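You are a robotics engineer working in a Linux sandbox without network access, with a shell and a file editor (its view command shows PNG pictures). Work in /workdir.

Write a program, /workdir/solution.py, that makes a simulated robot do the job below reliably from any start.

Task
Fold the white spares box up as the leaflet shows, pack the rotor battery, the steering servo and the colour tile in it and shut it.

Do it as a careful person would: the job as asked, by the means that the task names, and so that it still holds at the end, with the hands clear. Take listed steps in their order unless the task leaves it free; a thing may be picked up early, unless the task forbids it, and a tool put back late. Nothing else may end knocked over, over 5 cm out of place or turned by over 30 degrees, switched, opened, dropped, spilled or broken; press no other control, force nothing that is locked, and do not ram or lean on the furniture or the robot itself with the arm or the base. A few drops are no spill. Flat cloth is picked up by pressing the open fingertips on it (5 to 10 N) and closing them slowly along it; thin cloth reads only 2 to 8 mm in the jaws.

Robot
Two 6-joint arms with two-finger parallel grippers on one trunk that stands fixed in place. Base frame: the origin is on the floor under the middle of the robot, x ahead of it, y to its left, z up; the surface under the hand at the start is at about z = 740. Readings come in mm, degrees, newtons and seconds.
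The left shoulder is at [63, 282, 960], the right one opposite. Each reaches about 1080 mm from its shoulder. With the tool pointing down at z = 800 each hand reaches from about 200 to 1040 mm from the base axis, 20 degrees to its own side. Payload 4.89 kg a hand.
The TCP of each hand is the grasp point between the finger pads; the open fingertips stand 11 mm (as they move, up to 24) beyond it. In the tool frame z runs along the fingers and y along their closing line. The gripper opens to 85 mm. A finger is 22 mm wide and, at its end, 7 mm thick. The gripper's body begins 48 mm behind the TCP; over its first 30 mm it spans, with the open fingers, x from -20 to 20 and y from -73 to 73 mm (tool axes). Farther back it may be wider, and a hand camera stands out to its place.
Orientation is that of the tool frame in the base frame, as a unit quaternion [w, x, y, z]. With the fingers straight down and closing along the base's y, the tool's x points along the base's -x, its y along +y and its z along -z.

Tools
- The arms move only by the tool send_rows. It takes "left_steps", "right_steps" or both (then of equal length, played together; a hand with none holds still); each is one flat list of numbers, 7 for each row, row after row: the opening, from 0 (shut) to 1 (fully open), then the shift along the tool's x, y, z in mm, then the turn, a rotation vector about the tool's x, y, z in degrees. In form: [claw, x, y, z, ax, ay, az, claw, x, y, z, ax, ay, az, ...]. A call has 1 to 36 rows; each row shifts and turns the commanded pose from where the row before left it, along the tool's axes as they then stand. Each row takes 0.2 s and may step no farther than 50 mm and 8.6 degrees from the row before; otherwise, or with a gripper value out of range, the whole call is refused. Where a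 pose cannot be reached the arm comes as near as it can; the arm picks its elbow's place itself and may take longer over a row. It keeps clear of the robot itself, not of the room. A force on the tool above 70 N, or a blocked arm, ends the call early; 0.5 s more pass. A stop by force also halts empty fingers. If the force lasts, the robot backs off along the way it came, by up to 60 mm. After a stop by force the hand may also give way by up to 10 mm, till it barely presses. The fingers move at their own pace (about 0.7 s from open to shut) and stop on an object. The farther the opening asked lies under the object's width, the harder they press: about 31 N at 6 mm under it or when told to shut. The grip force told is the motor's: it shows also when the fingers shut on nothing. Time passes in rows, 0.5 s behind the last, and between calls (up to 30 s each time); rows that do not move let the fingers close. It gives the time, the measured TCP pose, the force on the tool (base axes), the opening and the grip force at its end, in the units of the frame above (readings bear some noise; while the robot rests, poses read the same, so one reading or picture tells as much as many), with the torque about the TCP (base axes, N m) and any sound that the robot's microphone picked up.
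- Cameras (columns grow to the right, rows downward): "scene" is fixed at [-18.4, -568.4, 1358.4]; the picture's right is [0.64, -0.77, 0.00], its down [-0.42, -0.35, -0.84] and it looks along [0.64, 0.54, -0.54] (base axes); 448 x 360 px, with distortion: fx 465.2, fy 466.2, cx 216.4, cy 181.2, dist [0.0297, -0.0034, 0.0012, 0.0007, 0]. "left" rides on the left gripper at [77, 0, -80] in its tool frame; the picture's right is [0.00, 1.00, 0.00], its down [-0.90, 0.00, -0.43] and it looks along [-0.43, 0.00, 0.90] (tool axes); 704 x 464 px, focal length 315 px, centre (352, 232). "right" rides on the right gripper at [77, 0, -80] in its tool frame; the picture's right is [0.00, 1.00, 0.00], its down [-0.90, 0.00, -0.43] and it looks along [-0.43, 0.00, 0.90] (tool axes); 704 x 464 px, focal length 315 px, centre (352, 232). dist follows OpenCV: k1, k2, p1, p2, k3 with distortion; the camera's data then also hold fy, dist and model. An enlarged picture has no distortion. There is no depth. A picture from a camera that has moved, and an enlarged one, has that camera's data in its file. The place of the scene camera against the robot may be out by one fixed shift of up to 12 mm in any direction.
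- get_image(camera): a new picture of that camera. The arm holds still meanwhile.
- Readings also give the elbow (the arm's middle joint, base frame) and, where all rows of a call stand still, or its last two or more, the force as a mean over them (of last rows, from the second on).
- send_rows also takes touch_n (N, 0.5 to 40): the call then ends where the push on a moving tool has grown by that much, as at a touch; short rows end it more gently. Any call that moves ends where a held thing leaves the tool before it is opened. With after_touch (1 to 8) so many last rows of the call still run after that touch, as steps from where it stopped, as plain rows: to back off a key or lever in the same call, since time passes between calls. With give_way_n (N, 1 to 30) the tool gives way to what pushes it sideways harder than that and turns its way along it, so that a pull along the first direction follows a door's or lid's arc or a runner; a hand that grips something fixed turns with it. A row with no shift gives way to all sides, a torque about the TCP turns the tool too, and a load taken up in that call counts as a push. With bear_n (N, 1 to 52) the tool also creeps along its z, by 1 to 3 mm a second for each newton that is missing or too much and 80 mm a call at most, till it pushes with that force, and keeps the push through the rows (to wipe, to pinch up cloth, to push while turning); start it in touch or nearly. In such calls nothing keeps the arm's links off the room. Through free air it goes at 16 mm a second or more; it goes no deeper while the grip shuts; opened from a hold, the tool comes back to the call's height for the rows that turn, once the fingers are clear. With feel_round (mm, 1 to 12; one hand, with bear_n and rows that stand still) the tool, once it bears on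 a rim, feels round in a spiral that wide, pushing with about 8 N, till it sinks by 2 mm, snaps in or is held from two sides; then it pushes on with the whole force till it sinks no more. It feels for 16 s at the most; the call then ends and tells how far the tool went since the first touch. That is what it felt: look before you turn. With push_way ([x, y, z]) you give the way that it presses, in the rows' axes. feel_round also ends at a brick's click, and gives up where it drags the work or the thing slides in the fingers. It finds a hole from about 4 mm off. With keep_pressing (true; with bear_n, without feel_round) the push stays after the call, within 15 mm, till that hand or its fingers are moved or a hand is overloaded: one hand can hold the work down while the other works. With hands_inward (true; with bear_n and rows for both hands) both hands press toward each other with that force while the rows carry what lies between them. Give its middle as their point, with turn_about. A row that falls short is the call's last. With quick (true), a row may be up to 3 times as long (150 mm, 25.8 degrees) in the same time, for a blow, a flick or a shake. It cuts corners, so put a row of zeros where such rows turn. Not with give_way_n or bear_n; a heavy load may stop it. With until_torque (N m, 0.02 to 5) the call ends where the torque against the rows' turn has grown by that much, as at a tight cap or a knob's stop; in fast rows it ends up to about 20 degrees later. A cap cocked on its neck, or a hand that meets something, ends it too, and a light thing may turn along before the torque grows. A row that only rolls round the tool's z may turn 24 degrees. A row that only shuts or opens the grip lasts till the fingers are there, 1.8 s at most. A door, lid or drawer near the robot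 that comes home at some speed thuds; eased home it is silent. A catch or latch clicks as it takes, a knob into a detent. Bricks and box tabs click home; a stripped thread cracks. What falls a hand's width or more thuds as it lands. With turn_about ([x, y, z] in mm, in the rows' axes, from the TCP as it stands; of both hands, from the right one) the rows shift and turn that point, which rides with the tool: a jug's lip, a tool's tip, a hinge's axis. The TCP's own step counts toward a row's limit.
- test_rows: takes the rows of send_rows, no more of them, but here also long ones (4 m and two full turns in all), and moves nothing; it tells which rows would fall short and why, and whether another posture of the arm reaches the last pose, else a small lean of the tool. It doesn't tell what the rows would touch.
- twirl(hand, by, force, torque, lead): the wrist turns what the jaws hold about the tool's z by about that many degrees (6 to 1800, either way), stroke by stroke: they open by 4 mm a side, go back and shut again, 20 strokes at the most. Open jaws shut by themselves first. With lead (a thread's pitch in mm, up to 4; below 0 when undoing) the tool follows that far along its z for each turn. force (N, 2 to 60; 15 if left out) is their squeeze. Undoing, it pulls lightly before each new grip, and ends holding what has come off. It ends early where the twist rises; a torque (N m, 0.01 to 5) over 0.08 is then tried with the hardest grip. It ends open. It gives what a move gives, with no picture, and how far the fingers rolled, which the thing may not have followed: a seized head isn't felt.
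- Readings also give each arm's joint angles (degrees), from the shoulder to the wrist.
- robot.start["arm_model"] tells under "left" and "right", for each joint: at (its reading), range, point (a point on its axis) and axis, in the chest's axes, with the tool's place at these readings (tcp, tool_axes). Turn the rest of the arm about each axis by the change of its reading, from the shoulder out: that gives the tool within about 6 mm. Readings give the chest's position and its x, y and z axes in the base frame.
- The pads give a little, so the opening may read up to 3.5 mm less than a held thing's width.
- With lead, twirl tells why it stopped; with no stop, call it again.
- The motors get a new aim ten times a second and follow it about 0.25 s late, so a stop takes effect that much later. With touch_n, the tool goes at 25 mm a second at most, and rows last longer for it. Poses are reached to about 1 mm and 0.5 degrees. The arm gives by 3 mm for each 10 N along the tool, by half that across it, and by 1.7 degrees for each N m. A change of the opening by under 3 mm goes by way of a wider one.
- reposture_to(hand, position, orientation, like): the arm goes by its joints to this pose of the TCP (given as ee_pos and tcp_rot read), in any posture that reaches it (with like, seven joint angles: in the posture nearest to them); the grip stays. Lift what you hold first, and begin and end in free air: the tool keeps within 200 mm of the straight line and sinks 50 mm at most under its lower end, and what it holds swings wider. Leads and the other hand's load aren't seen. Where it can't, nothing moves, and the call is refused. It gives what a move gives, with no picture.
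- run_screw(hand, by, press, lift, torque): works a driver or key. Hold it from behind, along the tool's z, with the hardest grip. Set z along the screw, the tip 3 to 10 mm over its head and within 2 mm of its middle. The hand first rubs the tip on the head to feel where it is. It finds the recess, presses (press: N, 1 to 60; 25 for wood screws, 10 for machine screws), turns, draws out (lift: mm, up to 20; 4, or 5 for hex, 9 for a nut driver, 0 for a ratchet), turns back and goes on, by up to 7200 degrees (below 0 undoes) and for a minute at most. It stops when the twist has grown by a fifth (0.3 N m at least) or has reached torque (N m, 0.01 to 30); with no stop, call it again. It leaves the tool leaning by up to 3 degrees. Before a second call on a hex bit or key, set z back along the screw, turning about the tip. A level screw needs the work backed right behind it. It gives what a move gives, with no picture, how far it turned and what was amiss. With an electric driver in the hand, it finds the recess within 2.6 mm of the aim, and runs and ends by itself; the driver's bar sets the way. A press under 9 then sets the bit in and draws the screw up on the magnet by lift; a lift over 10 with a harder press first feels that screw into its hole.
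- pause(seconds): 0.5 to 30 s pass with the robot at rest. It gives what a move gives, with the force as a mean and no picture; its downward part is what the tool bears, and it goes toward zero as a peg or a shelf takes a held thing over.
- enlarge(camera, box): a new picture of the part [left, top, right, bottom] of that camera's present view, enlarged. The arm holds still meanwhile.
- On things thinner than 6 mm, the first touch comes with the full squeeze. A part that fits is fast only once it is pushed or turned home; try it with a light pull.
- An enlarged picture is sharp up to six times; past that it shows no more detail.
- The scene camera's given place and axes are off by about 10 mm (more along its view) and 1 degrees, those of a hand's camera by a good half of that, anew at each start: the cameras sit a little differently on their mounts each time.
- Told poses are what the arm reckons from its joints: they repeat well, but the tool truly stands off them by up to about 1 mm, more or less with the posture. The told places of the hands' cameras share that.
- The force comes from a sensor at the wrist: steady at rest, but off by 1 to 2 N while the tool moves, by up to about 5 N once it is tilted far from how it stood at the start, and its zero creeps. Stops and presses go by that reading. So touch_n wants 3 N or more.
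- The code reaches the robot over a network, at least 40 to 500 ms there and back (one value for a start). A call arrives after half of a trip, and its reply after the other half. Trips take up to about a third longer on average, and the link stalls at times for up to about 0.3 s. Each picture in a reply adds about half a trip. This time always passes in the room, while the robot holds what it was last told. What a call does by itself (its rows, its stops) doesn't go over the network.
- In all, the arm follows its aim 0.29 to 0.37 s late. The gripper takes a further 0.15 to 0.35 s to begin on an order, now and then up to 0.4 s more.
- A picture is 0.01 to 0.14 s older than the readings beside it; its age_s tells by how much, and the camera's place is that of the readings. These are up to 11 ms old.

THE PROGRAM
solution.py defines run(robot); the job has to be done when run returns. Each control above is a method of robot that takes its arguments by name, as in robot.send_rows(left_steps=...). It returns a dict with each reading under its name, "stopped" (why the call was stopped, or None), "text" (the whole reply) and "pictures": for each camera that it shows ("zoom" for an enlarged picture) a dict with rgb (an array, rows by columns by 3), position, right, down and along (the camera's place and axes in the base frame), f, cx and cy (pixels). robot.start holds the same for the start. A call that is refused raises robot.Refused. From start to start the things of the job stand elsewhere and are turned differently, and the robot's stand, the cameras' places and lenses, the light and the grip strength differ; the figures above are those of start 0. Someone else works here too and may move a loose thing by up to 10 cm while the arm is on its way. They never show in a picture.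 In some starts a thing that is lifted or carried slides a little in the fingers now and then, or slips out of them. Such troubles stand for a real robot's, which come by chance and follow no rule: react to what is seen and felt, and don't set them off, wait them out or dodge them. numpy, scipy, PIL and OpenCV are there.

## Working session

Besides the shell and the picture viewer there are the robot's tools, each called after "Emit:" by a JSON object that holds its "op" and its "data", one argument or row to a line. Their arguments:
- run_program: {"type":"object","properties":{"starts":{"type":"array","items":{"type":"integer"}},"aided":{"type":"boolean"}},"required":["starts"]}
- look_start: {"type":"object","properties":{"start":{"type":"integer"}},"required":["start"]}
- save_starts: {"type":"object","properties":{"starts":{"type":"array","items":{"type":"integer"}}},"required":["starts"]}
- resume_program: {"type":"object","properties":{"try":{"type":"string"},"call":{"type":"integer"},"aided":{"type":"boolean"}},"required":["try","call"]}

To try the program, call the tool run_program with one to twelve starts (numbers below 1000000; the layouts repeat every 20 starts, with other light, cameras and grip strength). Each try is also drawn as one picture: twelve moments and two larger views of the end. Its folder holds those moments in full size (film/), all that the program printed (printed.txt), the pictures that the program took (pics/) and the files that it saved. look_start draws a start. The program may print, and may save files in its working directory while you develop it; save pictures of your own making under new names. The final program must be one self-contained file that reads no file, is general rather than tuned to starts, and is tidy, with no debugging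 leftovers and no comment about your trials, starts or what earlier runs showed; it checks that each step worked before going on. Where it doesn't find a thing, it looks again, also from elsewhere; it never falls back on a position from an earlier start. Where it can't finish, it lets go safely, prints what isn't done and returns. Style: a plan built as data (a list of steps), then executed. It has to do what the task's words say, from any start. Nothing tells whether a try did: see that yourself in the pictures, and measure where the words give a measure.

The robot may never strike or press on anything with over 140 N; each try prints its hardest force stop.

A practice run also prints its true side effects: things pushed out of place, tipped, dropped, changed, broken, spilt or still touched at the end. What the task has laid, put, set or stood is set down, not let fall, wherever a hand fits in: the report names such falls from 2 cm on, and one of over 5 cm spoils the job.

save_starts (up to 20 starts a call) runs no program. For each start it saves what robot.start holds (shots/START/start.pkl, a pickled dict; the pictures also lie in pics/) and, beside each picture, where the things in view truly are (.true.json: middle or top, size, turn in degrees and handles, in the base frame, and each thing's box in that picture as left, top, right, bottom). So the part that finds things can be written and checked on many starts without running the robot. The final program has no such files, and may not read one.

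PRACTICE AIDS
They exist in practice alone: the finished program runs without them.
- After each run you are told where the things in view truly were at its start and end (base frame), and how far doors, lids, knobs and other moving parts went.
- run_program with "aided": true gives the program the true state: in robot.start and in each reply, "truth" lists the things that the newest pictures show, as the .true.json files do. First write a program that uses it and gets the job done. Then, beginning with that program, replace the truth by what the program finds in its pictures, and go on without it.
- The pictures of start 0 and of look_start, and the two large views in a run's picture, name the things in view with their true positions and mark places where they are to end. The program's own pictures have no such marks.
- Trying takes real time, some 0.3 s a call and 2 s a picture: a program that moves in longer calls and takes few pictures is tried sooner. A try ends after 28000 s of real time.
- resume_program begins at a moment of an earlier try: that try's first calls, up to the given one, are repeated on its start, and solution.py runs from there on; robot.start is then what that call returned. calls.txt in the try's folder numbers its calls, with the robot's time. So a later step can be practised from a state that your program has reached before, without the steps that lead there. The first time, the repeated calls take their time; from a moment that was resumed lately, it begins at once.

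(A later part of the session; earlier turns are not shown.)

```bash
cd /workdir && wc -l src/*.py && cat build.py && cat src/a_base.py
```

```text
  160 src/a_base.py
  251 src/b_vision.py
  104 src/c_arms.py
  353 src/d_job.py
  342 src/e_steps.py
   82 src/z_dbg.py
 1292 total
"""build.py final | dev [stop=N] [tries=N] [resume=runs/X/stateN.pkl] [extra=file.py]"""
import sys,base64,zlib
parts=['a_base','b_vision','c_arms','d_job','e_steps']
s=''.join(open(f'/workdir/src/{p}.py').read() for p in parts)
if sys.argv[1]=='dev':
    o=dict(a.split('=') for a in sys.argv[2:]); cfg=f"STOP={o.get('stop',99)}; TRIES={o.get('tries',3)}\n"
    if 'resume' in o:
        import pickle; raw=open(o['resume'],'rb').read(); print('resume after call',pickle.loads(raw)['n'])
        cfg+='RESUME=%r\n'%base64.b64encode(zlib.compress(raw,9))
    if 'extra' in o: cfg+=open(o['extra']).read()+'\n'
    s+=open('/workdir/src/z_dbg.py').read().replace('#CONFIG\n',cfg)
open('/workdir/solution.py','w').write(s); compile(s,'s','exec')
"""Fold a mailer box from its flat blank, pack three spares in it and shut it.

Box frame: the origin lies on the table under the middle of the box's floor,
v points to the front wall, u along the front wall away from the robot, z up.
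Lengths are in mm, angles in degrees and forces in newtons.
"""
import math
from collections import namedtuple

import cv2
import numpy as np
from scipy.optimize import least_squares
from scipy.spatial.transform import Rotation

HANDS = ('left', 'right')
U, V, Z = np.eye(3)
TABLE_Z = 740.0


class Trouble(Exception):
    """A step did not come out as it should."""


def require(condition, complaint):
    if not condition:
        raise Trouble(complaint)


def sind(a):
    return np.sin(np.radians(a))


def cosd(a):
    return np.cos(np.radians(a))


def turn(axis, degrees):
    return Rotation.from_rotvec(np.asarray(axis, float) * np.radians(degrees)).as_matrix()


def wrap(angle, period=360):
    return (angle + period / 2) % period - period / 2


def point(u, v, z=0.0):
    return np.array([u, v, z], float)


def at_height(p, z):
    return point(p[0], p[1], z)


class Frame:
    """A place and a heading on the table."""

    def __init__(self, x, y, yaw):
        self.x, self.y, self.yaw = float(x), float(y), float(yaw)
        self.origin = point(x, y, TABLE_Z)
        self.axes = turn(Z, yaw)

    def world(self, points):
        return self.origin + np.asarray(points, float) @ self.axes.T

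    def local(self, points):
        return (np.asarray(points, float) - self.origin) @ self.axes

    def moved(self, du, dv, dyaw=0.0):
        x, y, _ = self.world((du, dv, 0))
        return Frame(x, y, self.yaw + dyaw)

    def toward(self, other, share):
        return Frame(*(np.array([self.x, self.y, self.yaw]) * (1 - share)
                       + np.array([other.x, other.y, other.yaw]) * share))

    def gap(self, other):
        """About how far the two frames put the same thing apart."""
        return math.hypot(self.x - other.x, self.y - other.y) + 2 * abs(self.yaw - other.yaw)


BASE = Frame(0, 0, 0)


# ---------------------------------------------------------------- the box

CARD = 3.0
WALL_HEIGHT = 50.0


class Panel(namedtuple('Panel', 'hinge out up length cut')):
    """A panel that lies along out when flat and along up when folded square.

    cut gives the ends of a cut edge of it, each as (from the hinge, along the hinge).
    """

    def along(self, angle):
        return cosd(angle) * self.out + sind(angle) * self.up

    def outside(self, angle):
        return self.along(angle - 90)

    def face(self, angle, radius):
        return self.hinge + radius * self.along(angle) + CARD / 2 * self.outside(angle)

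    def cut_edge(self, angle):
        radius, aside = np.linspace(*self.cut, 40).T
        return self.hinge + np.outer(radius, self.along(angle)) + np.outer(aside, np.abs(np.cross(self.out, self.up)))


FAR, NEAR, FRONT, BACK = 1, -1, 1, -1
SIDES = {s: Panel(point(96.5 * s, -25, 1.5), s * U, Z, 45.5, ((46, -40), (46, 20))) for s in (FAR, NEAR)}
EARS = {(s, e): Panel(point(96.5 * s, 68.4 * e, 24), e * V, -s * U, 54, ((12, 21.7), (34, 21.7)))
        for s in (FAR, NEAR) for e in (FRONT, BACK)}
WINGS = {s: Panel(point(92 * s, -203, 1.5), s * U, Z, 39, ((38.6, -22), (38.6, 30))) for s in (FAR, NEAR)}
FLAP = Panel(point(0, -251.7, 1.5), -V, Z, 38.5, ((37.8, -65), (37.8, 65)))
FRONT_WALL = Panel(point(0, 71.5, 1.5), V, Z, 47.1, None)
BACK_WALL = Panel(point(0, -71.5, 1.5), -V, Z, 47.1, None)


def lid_panel(wall, lid):
    """The lid's frame with the back wall and the lid at these angles: hinge, length axis, inner normal."""
    hinge = BACK_WALL.hinge + BACK_WALL.length * BACK_WALL.along(wall)
    return hinge, BACK_WALL.along(wall + lid), BACK_WALL.along(wall + lid + 90)


def raised_wing(side, wall, lid):
    """A wing with the lid off the table; its hinge point is 92 mm along the lid."""
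    hinge, along, inward = lid_panel(wall, lid)
    return Panel(hinge + 92 * along + 92 * side * U, side * U, inward, 39, None)


# Edges of the half with u > 0 that show against the table, from front to back: (height, start, end).
EDGES = {
    'flat front': [(3, (0, 169.9), (32, 169.9)), (3, (38, 172.8), (67, 172.8)), (3, (73, 169.8), (88, 169.8)),
                   (3, (90.3, 167.5), (92.7, 131.5))],
    'flat sides': [(3, (101, 127.7), (129, 127.7)), (3, (131.7, 125.6), (139.5, 109.6)),
                   (3, (140.5, 104), (140.5, 73)), (3, (142.5, 65), (142.5, -65)),
                   (3, (140.7, -72), (140.7, -100)), (3, (140.1, -103.6), (132.1, -120.1)),
                   (3, (130, -122.4), (114, -122.4))],
    'flat wings': [(3, (130.6, -171), (130.6, -227)), (3, (128.9, -230), (95.9, -242.7))],
    'flat flap': [(3, (86.1, -253.7), (76, -287.6)), (3, (73, -289.5), (0, -289.5))],
    'front rim': [(50, (0, 73), (90, 73))],
    'side rims': [(47.5, (97, 60), (97, -60))],
}
BLANK = ('flat front', 'flat sides', 'flat wings', 'flat flap')
HALF_OUTLINE = [(0, 172), (90, 172), (95, 128), (131, 128), (141, 107), (142, -102), (131, -122), (95, -123),
                (118, -142), (131, -167), (131, -229), (92, -245), (86, -251), (75, -290), (0, -290)]
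OUTLINE = np.array([point(u, v) for u, v in HALF_OUTLINE] + [point(-u, v) for u, v in HALF_OUTLINE[-2:0:-1]])


def edge_points(names, spacing=5.0):
    """Points along the named edges of both halves, with their outward normals."""
    points, normals = [], []
    for z, a, b in (edge for name in names for edge in EDGES[name]):
        a, b = point(*a, z), point(*b, z)
        length = np.linalg.norm(b - a)
        count = max(2, round(length / spacing))
        for mirror in ((1, 1, 1), (-1, 1, 1)):
            points += [(a + (b - a) * (k + 0.5) / count) * mirror for k in range(count)]
            normals += [np.cross(Z, b - a) / length * mirror] * count
    return np.array(points), np.array(normals)
```

```bash
cd /workdir && cat src/b_vision.py src/c_arms.py
```

```text
# ---------------------------------------------------------------- seeing

def blueness(rgb):
    return (rgb[..., 2] - rgb[..., 0]) / (rgb[..., 2] + rgb[..., 0] + 10)


def grid(us, vs, z):
    return np.stack(np.broadcast_arrays(us[None, :], vs[:, None], float(z)), -1)


class View:
    """A picture with its camera; mount is the correction to the told camera pose (shift, turn)."""

    def __init__(self, picture, mount=None):
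        self.picture = picture
        self.rgb = np.asarray(picture['rgb'], np.float32)
        self.mount = np.zeros(6) if mount is None else mount
        sample = self.rgb[::3, ::3]
        hue = blueness(sample)
        table = (hue > 0.12) & (hue < 0.42)
        self.table_hue, self.table_red = (np.median(hue[table]), np.median(sample[table][:, 0])) if table.any() else (0.2, 60)
        card = self.is_card(sample)
        self.card_hue = np.median(hue[card]) if card.any() else self.table_hue - 0.25

    def is_table(self, rgb):
        return np.abs(blueness(rgb) - self.table_hue) < 0.09

    def is_card(self, rgb):
        return (np.abs(blueness(rgb) - self.table_hue + 0.28) < 0.15) & (rgb[..., 0] > 1.3 * self.table_red)

    def camera(self):
        told = np.array([self.picture[k] for k in ('right', 'down', 'along')], float).T
        axes = told @ Rotation.from_rotvec(np.radians(self.mount[3:])).as_matrix()
        return np.array(self.picture['position'], float) + told @ self.mount[:3], axes

    def project(self, points):
        place, axes = self.camera()
        q = (points - place) @ axes
        depth = np.maximum(q[..., 2], 1e-3)
        x, y = q[..., 0] / depth, q[..., 1] / depth
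        pic = self.picture
        if pic.get('dist') is not None:
            k1, k2, p1, p2, k3 = pic['dist']
            r2 = np.minimum(x * x + y * y, 2.0)
            k = 1 + r2 * (k1 + r2 * (k2 + r2 * k3))
            x, y = (x * k + 2 * p1 * x * y + p2 * (r2 + 2 * x * x),
                    y * k + 2 * p2 * x * y + p1 * (r2 + 2 * y * y))
        return np.stack([pic['cx'] + pic['f'] * x - 0.5, pic['cy'] + (pic.get('fy') or pic['f']) * y - 0.5], -1)

    def unproject(self, pixels, heights):
        """Where the rays of a hand camera's pixels are at these heights over the table."""
        place, axes = self.camera()
        pic = self.picture
        rays = np.c_[(pixels + 0.5 - (pic['cx'], pic['cy'])) / pic['f'], np.ones(len(pixels))] @ axes.T
        return place + rays * ((TABLE_Z + heights - place[2]) / rays[:, 2])[:, None]

    def colours(self, points):
        """The colours at a grid of world points; NaN outside the picture."""
        pixels = np.clip(self.project(points), -9, 9999).astype(np.float32)
        return cv2.remap(self.rgb, pixels[..., 0], pixels[..., 1], cv2.INTER_LINEAR,
                         borderMode=cv2.BORDER_CONSTANT, borderValue=(math.nan,) * 3)


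def match_box(view, guess, names, shift, swing, cell=3.0, aside=7.0):
    """Searches round the guess for the pose with card inside and table outside the named edges."""
    points, normals = edge_points(names, 9.0)
    n, middle = int(shift / cell), int((shift + 330) / cell)
    axis = np.arange(-middle, middle + 1) * cell
    layers = {}
    for z in set(points[:, 2]):
        rgb = view.colours(guess.world(grid(axis, axis, z)))
        layers[z] = view.is_card(rgb), view.is_table(rgb)
    best = (-1.0, guess)
    for yaw in sorted(np.arange(-swing, swing + 1, 2.0), key=abs):
        inner, outer = (np.rint((points + sign * aside * normals) @ turn(Z, yaw).T / cell).astype(int) + middle - n
                        for sign in (-1, 1))
        score = np.zeros((2 * n + 1, 2 * n + 1), np.float32)
        for z, (i, j, _), (k, m, _) in zip(points[:, 2], inner, outer):
            card, table = layers[z]
            score += card[j:j + 2 * n + 1, i:i + 2 * n + 1] & table[m:m + 2 * n + 1, k:k + 2 * n + 1]
        score = cv2.GaussianBlur(score, (0, 0), 1.2) / len(points)
        row, column = np.unravel_index(score.argmax(), score.shape)
        if score[row, column] > best[0]:
            best = (score[row, column], guess.moved((column - n) * cell, (row - n) * cell, yaw))
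    return best


def find_edges(view, frame, points, normals, reach):
    """Seeks the step from card to table near each point; gives the pixels and the points that have one."""
    step, half = 0.25, 10
    along = np.arange(-reach - 2 * half * step, reach + 2 * half * step + 1e-6, step)
    rgb = view.colours(frame.world(points[:, None] + along[None, :, None] * normals[:, None]))
    seen = np.isfinite(rgb).all((1, 2))
    rgb = np.nan_to_num(rgb)
    fall = -np.gradient(cv2.GaussianBlur(rgb[..., 0], (19, 1), 3), axis=1)
    smooth = cv2.blur(rgb, (half + 1, 1))
    inner, outer = np.roll(smooth, half + 3, 1), np.roll(smooth, -half - 3, 1)
    fits = (blueness(outer) - blueness(inner) > 0.12) & (inner[..., 0] > 1.3 * outer[..., 0] + 5)
    score = (fall * fits)[:, 2 * half:-2 * half]
    best = score.argmax(1) + 2 * half
    a, b, c = (fall[np.arange(len(points)), best + k] for k in (-1, 0, 1))
    found = seen & (score.max(1) > 0) & (b >= a) & (b >= c)
    shift = along[best] + step * (a - c) / (2 * np.minimum(a - 2 * b + c, -1e-6))
    return view.project(frame.world(points + shift[:, None] * normals))[found], points[found], normals[found]


def edge_errors(view, frame, pixels, points, normals):
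    """How far the found edges lie outside the modelled ones."""
    return ((frame.local(view.unproject(pixels, points[:, 2])) - points) * normals).sum(1)


def fit_box(views, guess, names, mounts=()):
    """Fits the box's pose, and the given camera mounts in place, to the edges in the views.

    Gives None unless every view bears the result out both along and across the box.
    """
    points, normals = edge_points(names)

    def unpack(x):
        for k, mount in enumerate(mounts):
            mount[:] = x[3 + 6 * k:9 + 6 * k]
        return guess.moved(*x[:3])

    def errors(x):
        frame = unpack(x)
        return np.concatenate([edge_errors(view, frame, *edges) for view, edges in zip(views, found)] + [x * doubt])

    doubt = np.r_[0.02, 0.02, 0.05, [0.1, 0.1, 0.1, 1, 1, 1] * len(mounts)]
    x = np.concatenate([np.zeros(3), *mounts])
    for reach in (16, 8, 4, 2.5) if mounts else (9, 4, 2.5):
        found = [find_edges(view, unpack(x), points, normals, reach) for view in views]
        x = least_squares(errors, x, loss='soft_l1' if reach > 5 else 'cauchy', f_scale=reach / 5).x
    frame = unpack(x)
    for view, edges in zip(views, found):
        agreeing = np.abs(edges[2][np.abs(edge_errors(view, frame, *edges)) < 2.0])
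        if min((agreeing[:, 0] > 0.8).sum(), (agreeing[:, 1] > 0.8).sum()) < 8:
            return None
    return frame


def edge_angle(view, frame, edge_at, angles):
    """The angle at which edge_at(angle) lies on the brown line of a cut edge, or None if at none."""
    rgb = view.colours(frame.world(np.array([edge_at(a) for a in angles])))
    brown = np.clip(view.card_hue - np.nan_to_num(blueness(rgb), nan=1.0), 0, 0.2).mean(1)
    best = brown.argmax()
    return float(angles[best]) if brown[best] > 0.03 + np.median(brown) else None


def table_shows(view, frame, us, vs):
    """Whether the table lies bare over this patch of the box frame."""
    return view.is_table(view.colours(frame.world(grid(np.linspace(*us, 20), np.linspace(*vs, 20), 0)))).mean() > 0.7


def deep_blue(view, rgb):
    return blueness(rgb) > view.table_hue + 0.16


def orange(view, rgb):
    return (blueness(rgb) < view.card_hue - 0.3) & (np.abs(rgb[..., 1] / (rgb[..., 0] + 1) - 0.5) < 0.2)


def green(view, rgb):
    return rgb[..., 1] > 1.2 * np.maximum(rgb[..., 0], rgb[..., 2]) + 3


def coloured(view, rgb):
    return green(view, rgb) | deep_blue(view, rgb) | (blueness(rgb) < view.card_hue - 0.3)


def black(view, rgb):
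    return (rgb.max(-1) < 0.9 * view.table_red) & (blueness(rgb) < view.table_hue - 0.1)


def grey(view, rgb):
    return (blueness(rgb) < view.table_hue - 0.1) & (rgb[..., 0] > 0.9 * view.table_red)


# A mark is a patch by which a spare is known: its colour, a colour that must show in it, its height,
# whether it covers the spare's sides too, and its size. The second mark is for a spare that has tipped over.
Mark = namedtuple('Mark', 'colour telltale height solid size')
Spare = namedtuple('Spare', 'name length width marks spot yaw')
BATTERY = Spare('rotor battery', 75, 35, (Mark(deep_blue, deep_blue, 19, True, (74, 34)),
                                          Mark(deep_blue, deep_blue, 34, True, (74, 20))), (0, -6), -90)
SERVO = Spare('steering servo', 54, 42, (Mark(orange, orange, 20, False, (35, 21)),
                                         Mark(black, black, 19, True, (44, 38))), (-53, -8), 0)
TILE = Spare('colour tile', 50, 50, (Mark(coloured, green, 18, False, (42, 42)),
                                     Mark(grey, grey, 17, True, (50, 50))), (53, -8), 0)
SPARES = (BATTERY, SERVO, TILE)


def find_mark(view, mark, around, span, bottom=0.0):
    """The place and long axis of the patch that fits the mark best within span of a place, or None."""
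    xs, ys = (np.arange(c - span, c + span + 1.0) for c in (around.x, around.y))
    top = bottom + mark.height
    rgb = view.colours(BASE.world(grid(xs, ys, top)))
    mask = cv2.medianBlur(mark.colour(view, rgb).astype(np.uint8), 3)
    _, labels, boxes, _ = cv2.connectedComponentsWithStats(cv2.dilate(mask, np.ones((5, 5), np.uint8)))
    camera = BASE.local(view.camera()[0]) - (xs[0], ys[0], 0)
    best = (7.0, None)
    for label, (left, upper, width, height, area) in enumerate(boxes):
        window = np.s_[upper:upper + height, left:left + width]
        if label == 0 or area < 400 or max(width, height) > 130:
            continue
        patch = (labels[window] == label) & (mask[window] > 0)
        if (patch & mark.telltale(view, rgb[window])).sum() < 40:
            continue
        hull = (cv2.convexHull(cv2.findNonZero(patch.astype(np.uint8)))[:, 0] + (left, upper)).astype(np.float32)
        if mark.solid:
            foot = camera[:2] + (hull - camera[:2]) * (camera[2] - bottom - 2) / (camera[2] - top)
            area, hull = cv2.intersectConvexConvex(hull, foot.astype(np.float32))
            if area < 300:
                continue
        (x, y), (a, b), yaw = cv2.minAreaRect(hull)
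        misfit = max(abs(max(a, b) + 1 - mark.size[0]), abs(min(a, b) + 1 - mark.size[1]))
        if misfit < best[0]:
            best = (misfit, Frame(xs[0] + x, ys[0] + y, wrap(yaw + 90 * (b > a), 180)))
    return best[1]


class TableMap:
    """Where the table lies bare, and how far each place is from its rim and from what stands on it."""
    CELL = 3.0
    XS, YS = np.arange(100, 1100, CELL), np.arange(-750, 750, CELL)

    def __init__(self, views, box, spares):
        cells = BASE.world(grid(self.XS, self.YS, 0))
        bare = np.any([view.is_table(view.colours(cells)) for view in views], 0).astype(np.uint8)
        bare = cv2.morphologyEx(bare, cv2.MORPH_OPEN, np.ones((3, 3), np.uint8))
        loose = cv2.fillPoly(np.zeros_like(bare), [self.index(box.world(OUTLINE))], 1)
        for spare in spares:
            cv2.circle(loose, tuple(self.index(spare.origin).tolist()), int(42 / self.CELL), 1, -1)
        loose = cv2.dilate(loose, np.ones((5, 5), np.uint8))
        labels = cv2.connectedComponents(bare | loose)[1]
        bare &= labels == labels[tuple(self.index(box.origin)[::-1])]
        top = cv2.fillConvexPoly(np.zeros_like(bare), cv2.convexHull(cv2.findNonZero(bare)), 1)
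        self.inside = self.distance(top) - self.distance(1 - top)
        taken = ((self.inside > 20) & (bare == 0) & (loose == 0)).astype(np.uint8)
        self.clear = self.distance(1 - cv2.morphologyEx(taken, cv2.MORPH_OPEN, np.ones((5, 5), np.uint8)))

    def distance(self, mask):
        return cv2.distanceTransform(mask, cv2.DIST_L2, 5) * self.CELL

    def index(self, points):
        cells = np.rint((np.asarray(points)[..., :2] - (self.XS[0], self.YS[0])) / self.CELL)
        return np.clip(cells, 0, (len(self.XS) - 1, len(self.YS) - 1)).astype(np.int32)

    def read(self, layer, points):
        cells = self.index(points)
        return layer[cells[..., 1], cells[..., 0]]


# ---------------------------------------------------------------- moving

Pose = namedtuple('Pose', 'place axes claw')
JAW = 85.0
BLADE = 11.0
CAMERA = point(77, 0, -80)


def pointing(yaw=0.0, lean=0.0, toward=V):
    """The tool's axes with the fingers down, turned by yaw, and the hand leaning toward a direction.

    At yaw 0 the jaws close along v and the camera is on the robot's side; at -90 it is toward the front.
    """
    return turn(np.cross(Z, toward), lean) @ turn(Z, yaw) @ np.diag([-1.0, 1.0, -1.0])


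def tip_length(claw):
    """How far the fingertips stand beyond the TCP at this opening."""
    return math.sqrt(57.5 ** 2 - (claw * JAW / 2 - 5.6) ** 2) - 33.2


def angle_between(a, b):
    return math.degrees(Rotation.from_matrix(a.T @ b).magnitude())


class Arms:
    """Turns poses in the base frame into rows, and keeps track of what the hands were last told."""

    def __init__(self, robot):
        self.robot = robot
        self.readings = dict(robot.start)
        self.aim = {hand: self.measured(hand) for hand in HANDS}

    def call(self, control, **arguments):
        try:
            reply = getattr(self.robot, control)(**arguments)
        except self.robot.Refused as refusal:
            raise Trouble(f'{control} was refused: {refusal}') from refusal
        self.readings.update(reply)
        return reply

    def opening(self, hand):
        return self.readings[hand + '_opening']

    def measured(self, hand):
        w, x, y, z = self.readings[hand + '_tcp_rot']
        return Pose(np.array(self.readings[hand + '_ee_pos'], float), Rotation.from_quat([x, y, z, w]).as_matrix(),
                    float(np.clip(self.opening(hand) / JAW, 0, 1)))

    def take_measured(self, hand):
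        self.aim[hand] = self.measured(hand)._replace(claw=self.aim[hand].claw)

    def settle(self, hand):
        """In free air, believes the readings where they differ from what the hand was told."""
        aim, measured = self.aim[hand], self.measured(hand)
        if np.linalg.norm(aim.place - measured.place) > 1.5 or angle_between(aim.axes, measured.axes) > 0.8:
            self.take_measured(hand)

    def divide(self, legs, mm, degrees):
        """The pose of each moving hand after every row of the legs."""
        now = {hand: self.aim[hand] for hand in HANDS if any(hand in leg for leg in legs)}
        poses = []
        for leg in legs:
            goal = {**now, **leg}
            count = max(1, *(math.ceil(max(np.linalg.norm(goal[h].place - now[h].place) / mm,
                                           angle_between(now[h].axes, goal[h].axes) / degrees) - 1e-6) for h in now))
            for share in np.arange(1, count + 1) / count:
                poses.append({h: Pose(now[h].place + share * (goal[h].place - now[h].place),
                                      now[h].axes @ Rotation.from_rotvec(
                                          share * Rotation.from_matrix(now[h].axes.T @ goal[h].axes).as_rotvec()).as_matrix(),
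                                      goal[h].claw) for h in now})
            now = goal
        return poses

    def move(self, legs, mm=30.0, degrees=7.0, may_stop=False, **options):
        """Runs through the legs, each a dict of hand to pose; tells why it stopped early, where it may."""
        poses = self.divide(legs, mm, degrees)
        for first in range(0, len(poses), 36):
            steps, aim = {hand + '_steps': [] for hand in poses[0]}, dict(self.aim)
            for row in poses[first:first + 36]:
                for hand, pose in row.items():
                    back = aim[hand].axes.T
                    steps[hand + '_steps'] += [float(pose.claw), *(back @ (pose.place - aim[hand].place)).tolist(),
                                               *np.degrees(Rotation.from_matrix(back @ pose.axes).as_rotvec()).tolist()]
                    aim[hand] = pose
            reply = self.call('send_rows', **steps, **options)
            self.aim = aim
            short = 'short' in reply['text']
            if reply['stopped'] or short:
                for hand in HANDS:
                    self.take_measured(hand)
                require(not short, 'a pose was out of reach')
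                require(may_stop or 'touch_n' in options, f'the move was stopped: {reply["stopped"]}')
                return reply['stopped']
        return None

    def bear(self, hand, force):
        """Presses straight down with this force and keeps pressing while the other hand works."""
        aim = self.aim[hand]
        self.call('send_rows', **{hand + '_steps': [aim.claw, 0, 0, 0, 0, 0, 0] * 4}, bear_n=force,
                  keep_pressing=True, push_way=(aim.axes.T @ -Z).tolist())
        self.take_measured(hand)
```

```bash
cd /workdir && cat src/d_job.py
```

```text
# ---------------------------------------------------------------- working

Hold = namedtuple('Hold', 'hand spot axes worker lookout')
FLOOR_BY_LEFT = Hold('left', point(0, 30), pointing(-90, 22, V), 'right', point(-90, -130, 300))
FLOOR_BY_RIGHT = Hold('right', point(0, -25), pointing(90, 22, -V), 'left', point(-90, 140, 300))
LID_BY_LEFT = Hold('left', point(0, -148), pointing(-90, 22, V), 'right', point(-90, -270, 300))
TRAY_BY_LEFT = Hold('left', point(0, 10), pointing(-90, 25, V), 'right', point(-90, -140, 340))

PARKED = {'left': point(-40, 330, 270), 'right': point(-40, -400, 270)}
SURVEY = {'left': [(point(-100, -20, 330), 0), (point(0, -130, 330), 90), (point(0, 150, 330), -90), (point(-90, 240, 350), 0)],
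          'right': [(point(-100, -70, 330), 0), (point(0, 40, 330), -90), (point(0, -270, 330), 90), (point(-90, -320, 350), 0)]}
SEARCH = [point(x, y, 380) for y in (150, -150, 400, -400) for x in (400, 600)]
# Where the closed fingers go down to the table beside the blank.
LANES = np.array([point(*p) for p in ((0, 186), (158, -25), (-158, -25), (147, -203), (-147, -203), (0, -306))])
LANE_ROOM = 22.0
GRIP_HEIGHT = 6.0


def spare_gap(spare, place, points):
    """How near the nearest of the world points comes to the spare's footprint."""
    beyond = np.abs(place.local(points)[..., :2]) - (spare.length / 2 + 3, spare.width / 2 + 3)
    return np.linalg.norm(np.maximum(beyond, 0), axis=-1).min()


def dense_outline():
    ends = np.roll(OUTLINE, -1, 0)
    return np.concatenate([np.linspace(a, b, int(np.linalg.norm(b - a) / 12) + 1, endpoint=False)
                           for a, b in zip(OUTLINE, ends)])


class Job:
    """What is known of the things on the table, and the moves that the steps are made of."""

    def __init__(self, robot):
        self.arms = Arms(robot)
        self.box = Frame(500, 40, 0)
        self.edges = set(BLANK)
        self.mounts = {hand: np.zeros(6) for hand in HANDS}
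        self.level = {hand: 0.0 for hand in HANDS}
        self.table = None
        self.places = {}
        self.headroom = 110.0
        self.holding = None
        self.carried = None

    # Fingertip moves in the box frame.

    def pose(self, tip, axes, claw=0.0):
        axes = self.box.axes @ axes
        return Pose(self.box.world(tip) - axes[:, 2] * tip_length(claw), axes, claw)

    def tip(self, hand):
        pose = self.arms.measured(hand)
        return self.box.local(pose.place + pose.axes[:, 2] * tip_length(pose.claw))

    def force(self, hand):
        return np.array(self.arms.readings[hand + '_force']) @ self.box.axes

    def trace(self, hand, tips, axes, claw=0.0, **options):
        return self.arms.move([{hand: self.pose(tip, axes, claw)} for tip in tips], **options)

    def shift(self, hand, by, **options):
        aim = self.arms.aim[hand]
        return self.arms.move([{hand: aim._replace(place=aim.place + self.box.axes @ by)}], **options)

    def grip(self, hand, claw):
        self.arms.move([{hand: self.arms.aim[hand]._replace(claw=claw)}], may_stop=True)

    def wait(self, seconds):
        self.arms.call('pause', seconds=seconds)

    def rise(self, hand):
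        if self.holding and self.holding.hand == hand:
            self.holding = None
        missing = self.headroom - self.tip(hand)[2]
        if missing > 15:
            self.shift(hand, Z * missing, may_stop=True)
        self.arms.settle(hand)

    def fly(self, hand, goal):
        """Brings the hand to a pose over the top of everything."""
        self.rise(hand)
        now = self.arms.aim[hand]
        above = goal._replace(place=at_height(goal.place, max(goal.place[2], TABLE_Z + self.headroom + 24)))
        legs = [above, goal] if above.place[2] > goal.place[2] else [goal]
        yaws = [math.degrees(math.atan2(-pose.axes[1, 0], -pose.axes[0, 0])) for pose in (now, goal)]
        if abs(yaws[0] - yaws[1]) > 150:
            legs.insert(0, Pose((now.place + above.place) / 2, pointing(np.mean(yaws)), goal.claw))
        self.arms.move([{hand: leg} for leg in legs], mm=40, degrees=8.4)

    def travel(self, hand, tip, axes, claw=0.0):
        self.fly(hand, self.pose(tip, axes, claw))

    def park(self, hand):
        self.travel(hand, PARKED[hand], pointing(), 1.0)

    def touch_down(self, hand, expected, slack=5.0):
        """Lowers the hand till it touches at about the expected height; gives that height, or None if it met nothing."""
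        approach = expected + slack - self.tip(hand)[2]
        if approach < -1:
            require(not self.shift(hand, Z * approach, mm=5, touch_n=6), 'something is in the way of the hand')
        if self.shift(hand, Z * (expected - 4.5 - self.tip(hand)[2]), mm=1.5, touch_n=3):
            return self.tip(hand)[2]
        return None

    # Looking.

    def snap(self, hand):
        return View(self.arms.call('get_image', camera=hand)['pictures'][hand], self.mounts[hand])

    def look(self, hand, camera, yaw=0.0):
        axes = self.box.axes @ pointing(yaw)
        self.fly(hand, Pose(self.box.world(camera) - axes @ CAMERA, axes, 1.0))
        return self.snap(hand)

    def relocate(self, hand, camera):
        """Measures the box's pose anew, wherever it has got to; gives the view."""
        for aside in (0 * U, 40 * Z + 30 * U, 80 * Z - 20 * U):
            view = self.look(hand, camera + aside)
            near, guess = match_box(view, self.box, self.edges, 6, 2)
            wide, elsewhere = match_box(view, self.box, self.edges, 135, 40)
            found = fit_box([view], elsewhere if wide > 1.4 * near else self.box, self.edges)
            if found:
                moved, self.box = found.gap(self.box), found
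                if moved < 25:
                    return view
        raise Trouble('the box was not to be seen')

    def spot_spare(self, spare, view, around=None, span=450, bottom=0.0):
        """Notes and gives the spare's place if the view shows it."""
        for mark in spare.marks:
            place = find_mark(view, mark, around or self.box, span, bottom)
            if place and (mark is spare.marks[0] or self.clear_of_others(spare, place)):
                self.places[spare] = place
                return place
        return None

    def clear_of_others(self, spare, place):
        off_leaflet = self.table is None or self.table.read(self.table.clear, place.origin) > 10
        on_table = self.table is None or self.table.read(self.table.inside, place.origin) > 0
        return off_leaflet and on_table and all(spare_gap(other, there, place.origin) > 5
                                                for other, there in self.places.items() if other != spare)

    def hand_for(self, place):
        return 'left' if self.box.local(place.origin)[1] > -90 else 'right'

    def make_way(self, hand):
        """Moves the other hand aside, unless it is holding the box."""
        other = HANDS[hand == 'left']
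        if not self.holding and np.linalg.norm(self.tip(other) - PARKED[other]) > 60:
            self.park(other)

    def keep_off(self, hand, camera):
        """Moves this hand to its own side if the other is to look from a place near it."""
        side = 1 if hand == 'left' else -1
        if side * (self.tip(hand)[1] - camera[1]) < 230:
            self.travel(hand, point(0, camera[1] + 240 * side, 200), pointing(), 0.6)

    def find_spare(self, spare):
        """Looks at the spare from straight above, searching the table if it has gone; gives its place."""
        lookouts = [BASE.world(camera) for camera in SEARCH]
        known = self.places.get(spare)
        for _ in range(len(lookouts) + 4):
            require(known or lookouts, f'the {spare.name} was not to be seen')
            over = known or Frame(*lookouts[0][:2], 0)
            hand = self.hand_for(over)
            self.make_way(hand)
            camera = at_height(self.box.local(over.origin), self.headroom + 120) if known else self.box.local(lookouts.pop(0))
            view = self.look(hand, camera - 15 * U)
            place = self.spot_spare(spare, view, over, 300)
            if place and known and np.linalg.norm(place.origin - known.origin) < 35:
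                return place
            known = place
        raise Trouble(f'the {spare.name} does not lie still')

    # Holding the card down.

    def hold(self, hold, lane=None):
        """Pins the card with one hand and has the other look at it; clears a lane for that hand's fingers."""
        if self.holding is not hold:
            if self.holding:
                self.rise(self.holding.hand)
            self.keep_off(hold.hand, hold.lookout)
            self.relocate(hold.worker, hold.lookout)
            self.travel(hold.hand, at_height(hold.spot, 62), hold.axes, 0.6)
            height = self.touch_down(hold.hand, CARD + 4, 6)
            require(height is not None, 'the holding hand met no card')
            self.arms.bear(hold.hand, 34)
            self.holding = hold
        view = self.relocate(hold.worker, hold.lookout)
        require(np.linalg.norm((self.tip(hold.hand) - hold.spot)[:2]) < 14, 'the box has moved from under the hand')
        if lane is not None:
            for spare in SPARES:
                self.spot_spare(spare, view)
                if spare_gap(spare, self.places[spare], self.box.world(lane)) < LANE_ROOM:
                    self.rise(hold.hand)
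                    self.set_aside(spare, [self.box])
                    return self.hold(hold, lane)
        return view

    # Folding with the closed fingers as a blade.

    def feel_edge(self, hand, panel, axes, push):
        """Pushes on the flat panel's edge at table level; gives the panel as felt and the blade's distance from its hinge."""
        foot = at_height(panel.hinge, 0)
        start = foot + panel.out * (panel.length + BLADE + 5)
        self.travel(hand, start + 28 * Z, axes)
        level = self.touch_down(hand, self.level[hand])
        if level is None:
            level = self.level[hand] + 1.0
            self.trace(hand, [start + level * Z], axes)
        else:
            require(level < 2.2, 'the fingers came down on something beside the card')
            self.level[hand] = level
        radius = panel.length - 2.5
        for _ in range(7):
            self.trace(hand, [foot + panel.out * (radius + BLADE) + (level - 0.4) * Z], axes, mm=2.5)
            force = self.force(hand) @ panel.out
            if force > push - 2:
                offset = (self.tip(hand) - foot) @ panel.out - BLADE - panel.length + 0.06 * force
                return panel._replace(hinge=panel.hinge + offset * panel.out + level * Z), radius - offset
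            radius -= np.clip((push - force) / 4.5, 0.5, 2.5)
        raise Trouble('the fingers did not catch the edge of the card')

    def prise_up(self, hand, panel, axes, push, angle):
        """Lifts a flat panel's edge by friction, so that it stays a little off the table; gives the panel as felt."""
        panel, radius = self.feel_edge(hand, panel, axes, push)
        arc = [panel.hinge + radius * panel.along(a) + (BLADE + 1.5 * sind(a)) * panel.out - 1.9 * Z
               for a in np.linspace(0, angle, max(9, int(angle / 3) + 2))[1:]]
        self.trace(hand, arc, axes)
        return panel

    def swing_over(self, hand, panel, axes, angle, seconds):
        """Gets under a raised panel, swings it to the angle and keeps it there to set the crease."""
        level = panel.hinge[2] - 1.5
        outside = at_height(panel.hinge, level) + panel.out * (panel.length + BLADE + 5)
        self.trace(hand, [self.tip(hand) + 16 * panel.out, outside + 5 * Z, outside + 0.5 * Z], axes, mm=8)

        def blade(a, radius):
            return panel.face(a, radius) + BLADE * panel.out

        rising = [blade(a, panel.length - np.interp(a, [45, 75], [2, 0])) - np.interp(a, [6, 50, 90], [5, 6, 9]) * Z
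                  for a in np.linspace(6, 90, 15)]
        rising = [at_height(p, max(p[2], level + 0.5)) for p in rising]
        radius = panel.length - 9
        over = [blade(a, radius) for a in np.linspace(90, angle, int((angle - 90) / 7) + 2)[1:]]
        self.trace(hand, rising + over, axes)
        self.wait(seconds)
        away = blade(70, radius) + 5 * panel.out
        self.trace(hand, over[::-1] + [blade(85, radius), away, at_height(away, self.headroom)], axes)

    def panel_angle(self, view, panel, low=-60, high=130):
        return edge_angle(view, self.box, panel.cut_edge, np.arange(low, high + 0.5))

    # Handling the spares.

    def grasp_yaw(self, spare, place):
        """The hand's yaw, in the box frame, that leaves most room for fingers, links and camera."""
        period = 90 if spare.length == spare.width else 180

        def cost(yaw):
            hand = Frame(place.x, place.y, self.box.yaw + yaw)
            body = hand.world([point(-95, 0), point(55, 0), point(0, 73), point(0, -73)])
            fingers = hand.world([point(a, b * (spare.width / 2 + 22)) for a in (-11, 0, 11) for b in (-1, 1)])
            room = min([20] + [spare_gap(other, there, fingers) for other, there in self.places.items() if other != spare])
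            return abs(yaw) / 90 - min(self.table.read(self.table.clear, body).min(), 25) / 5 - room / 5

        yaws = wrap(place.yaw - self.box.yaw, period) + period * np.arange(-2, 3)
        return min(yaws[np.abs(yaws) < 140], key=cost)

    def pick_up(self, spare):
        place = self.find_spare(spare)
        hand, axes = self.hand_for(place), pointing(self.grasp_yaw(spare, place))
        spot = self.box.local(place.origin)
        packed = self.in_box(place)
        grasp = self.pose(at_height(spot, GRIP_HEIGHT + CARD * packed), axes, spare.width / JAW)
        grasp = grasp._replace(claw=(spare.width + (18 if packed else 28)) / JAW)
        self.fly(hand, grasp._replace(place=grasp.place + 55 * Z))
        again = self.spot_spare(spare, self.snap(hand), place, 250)
        require(again is None or np.linalg.norm(again.origin - place.origin) < 12, f'the {spare.name} has been moved')
        require(not self.arms.move([{hand: grasp}], mm=5, touch_n=6), f'the fingers did not get round the {spare.name}')
        self.grip(hand, 0.0)
        if self.arms.opening(hand) < 12:
            self.grip(hand, grasp.claw)
            raise Trouble(f'the fingers missed the {spare.name}')
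        self.carried = (hand, spare)

    def in_box(self, place):
        u, v, _ = self.box.local(place.origin)
        return abs(u) < 96 and abs(v) < 70

    def carry(self, route, yaw):
        """Takes the held spare along the route, its underside at each point in turn, turning to the yaw on the way."""
        hand, spare = self.carried
        width = self.arms.opening(hand)
        start = self.arms.aim[hand]
        now = wrap(math.degrees(math.atan2(-start.axes[1, 0], -start.axes[0, 0])) - self.box.yaw)
        yaws = [now, (now + yaw) / 2] + [yaw] * len(route)
        route = [at_height(self.tip(hand), route[0][2]), (at_height(self.tip(hand), route[0][2]) + route[0]) / 2, *route]
        legs = [{hand: self.pose(p + GRIP_HEIGHT * Z, pointing(y), width / JAW)._replace(claw=0.0)} for p, y in zip(route, yaws)]
        stopped = self.arms.move(legs, mm=25, may_stop=True)
        self.check_carried()
        require(not stopped, f'the move with the {spare.name} was stopped: {stopped}')

    def check_carried(self):
        hand, spare = self.carried
        if self.arms.opening(hand) < 12:
            self.carried = None
            self.places[spare] = Frame(*self.arms.measured(hand).place[:2], 0)
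            raise Trouble(f'the {spare.name} slipped out of the fingers')

    def set_down(self, floor):
        """Lowers the held spare till it rests, and lets go."""
        hand, spare = self.carried
        try:
            height = self.touch_down(hand, floor + GRIP_HEIGHT - 2, 14)
        finally:
            self.check_carried()
        require(height is not None, f'the {spare.name} met nothing to rest on')
        self.grip(hand, min(1.0, (self.arms.opening(hand) + 11) / JAW))
        self.carried = None
        self.places[spare] = Frame(*self.arms.measured(hand).place[:2], self.places[spare].yaw)
        self.rise(hand)

    def set_aside(self, spare, boxes):
        """Moves a spare to the nearest free place that is well clear of the blank in each of these poses."""
        if not self.carried:
            self.pick_up(spare)
        here = self.places[spare]
        spots = BASE.world(grid(np.arange(280, 850, 10.0), np.arange(-550, 550, 10.0), 0)).reshape(-1, 3)
        room = [self.table.read(self.table.inside, spots) - 60, self.table.read(self.table.clear, spots) - 105]
        room += [np.linalg.norm(np.maximum(np.abs(box.local(spots)[:, :2] - (0, -59)) - (142, 231), 0), axis=1) - 80
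                 for box in boxes]
        room += [np.linalg.norm(spots - there.origin, axis=1) - 110 for other, there in self.places.items() if other != spare]
        cost = np.linalg.norm(spots - here.origin, axis=1) + 10 * np.maximum(-np.array(room), 0).sum(0)
        self.carry([at_height(self.box.local(spots[cost.argmin()]), 30)], wrap(here.yaw - self.box.yaw, 180))
        self.set_down(0.0)
        self.find_spare(spare)

    def recover(self):
        """Gets both hands off the work after a step went wrong; a held spare stays in the hand."""
        for hand in sorted(HANDS, key=lambda h: bool(self.holding) and self.holding.hand == h):
            self.rise(hand)

    def withdraw(self):
        """Puts down what is held and takes both hands away."""
        self.recover()
        if self.carried:
            self.set_aside(self.carried[1], [self.box])
        for hand in HANDS:
            self.park(hand)
```

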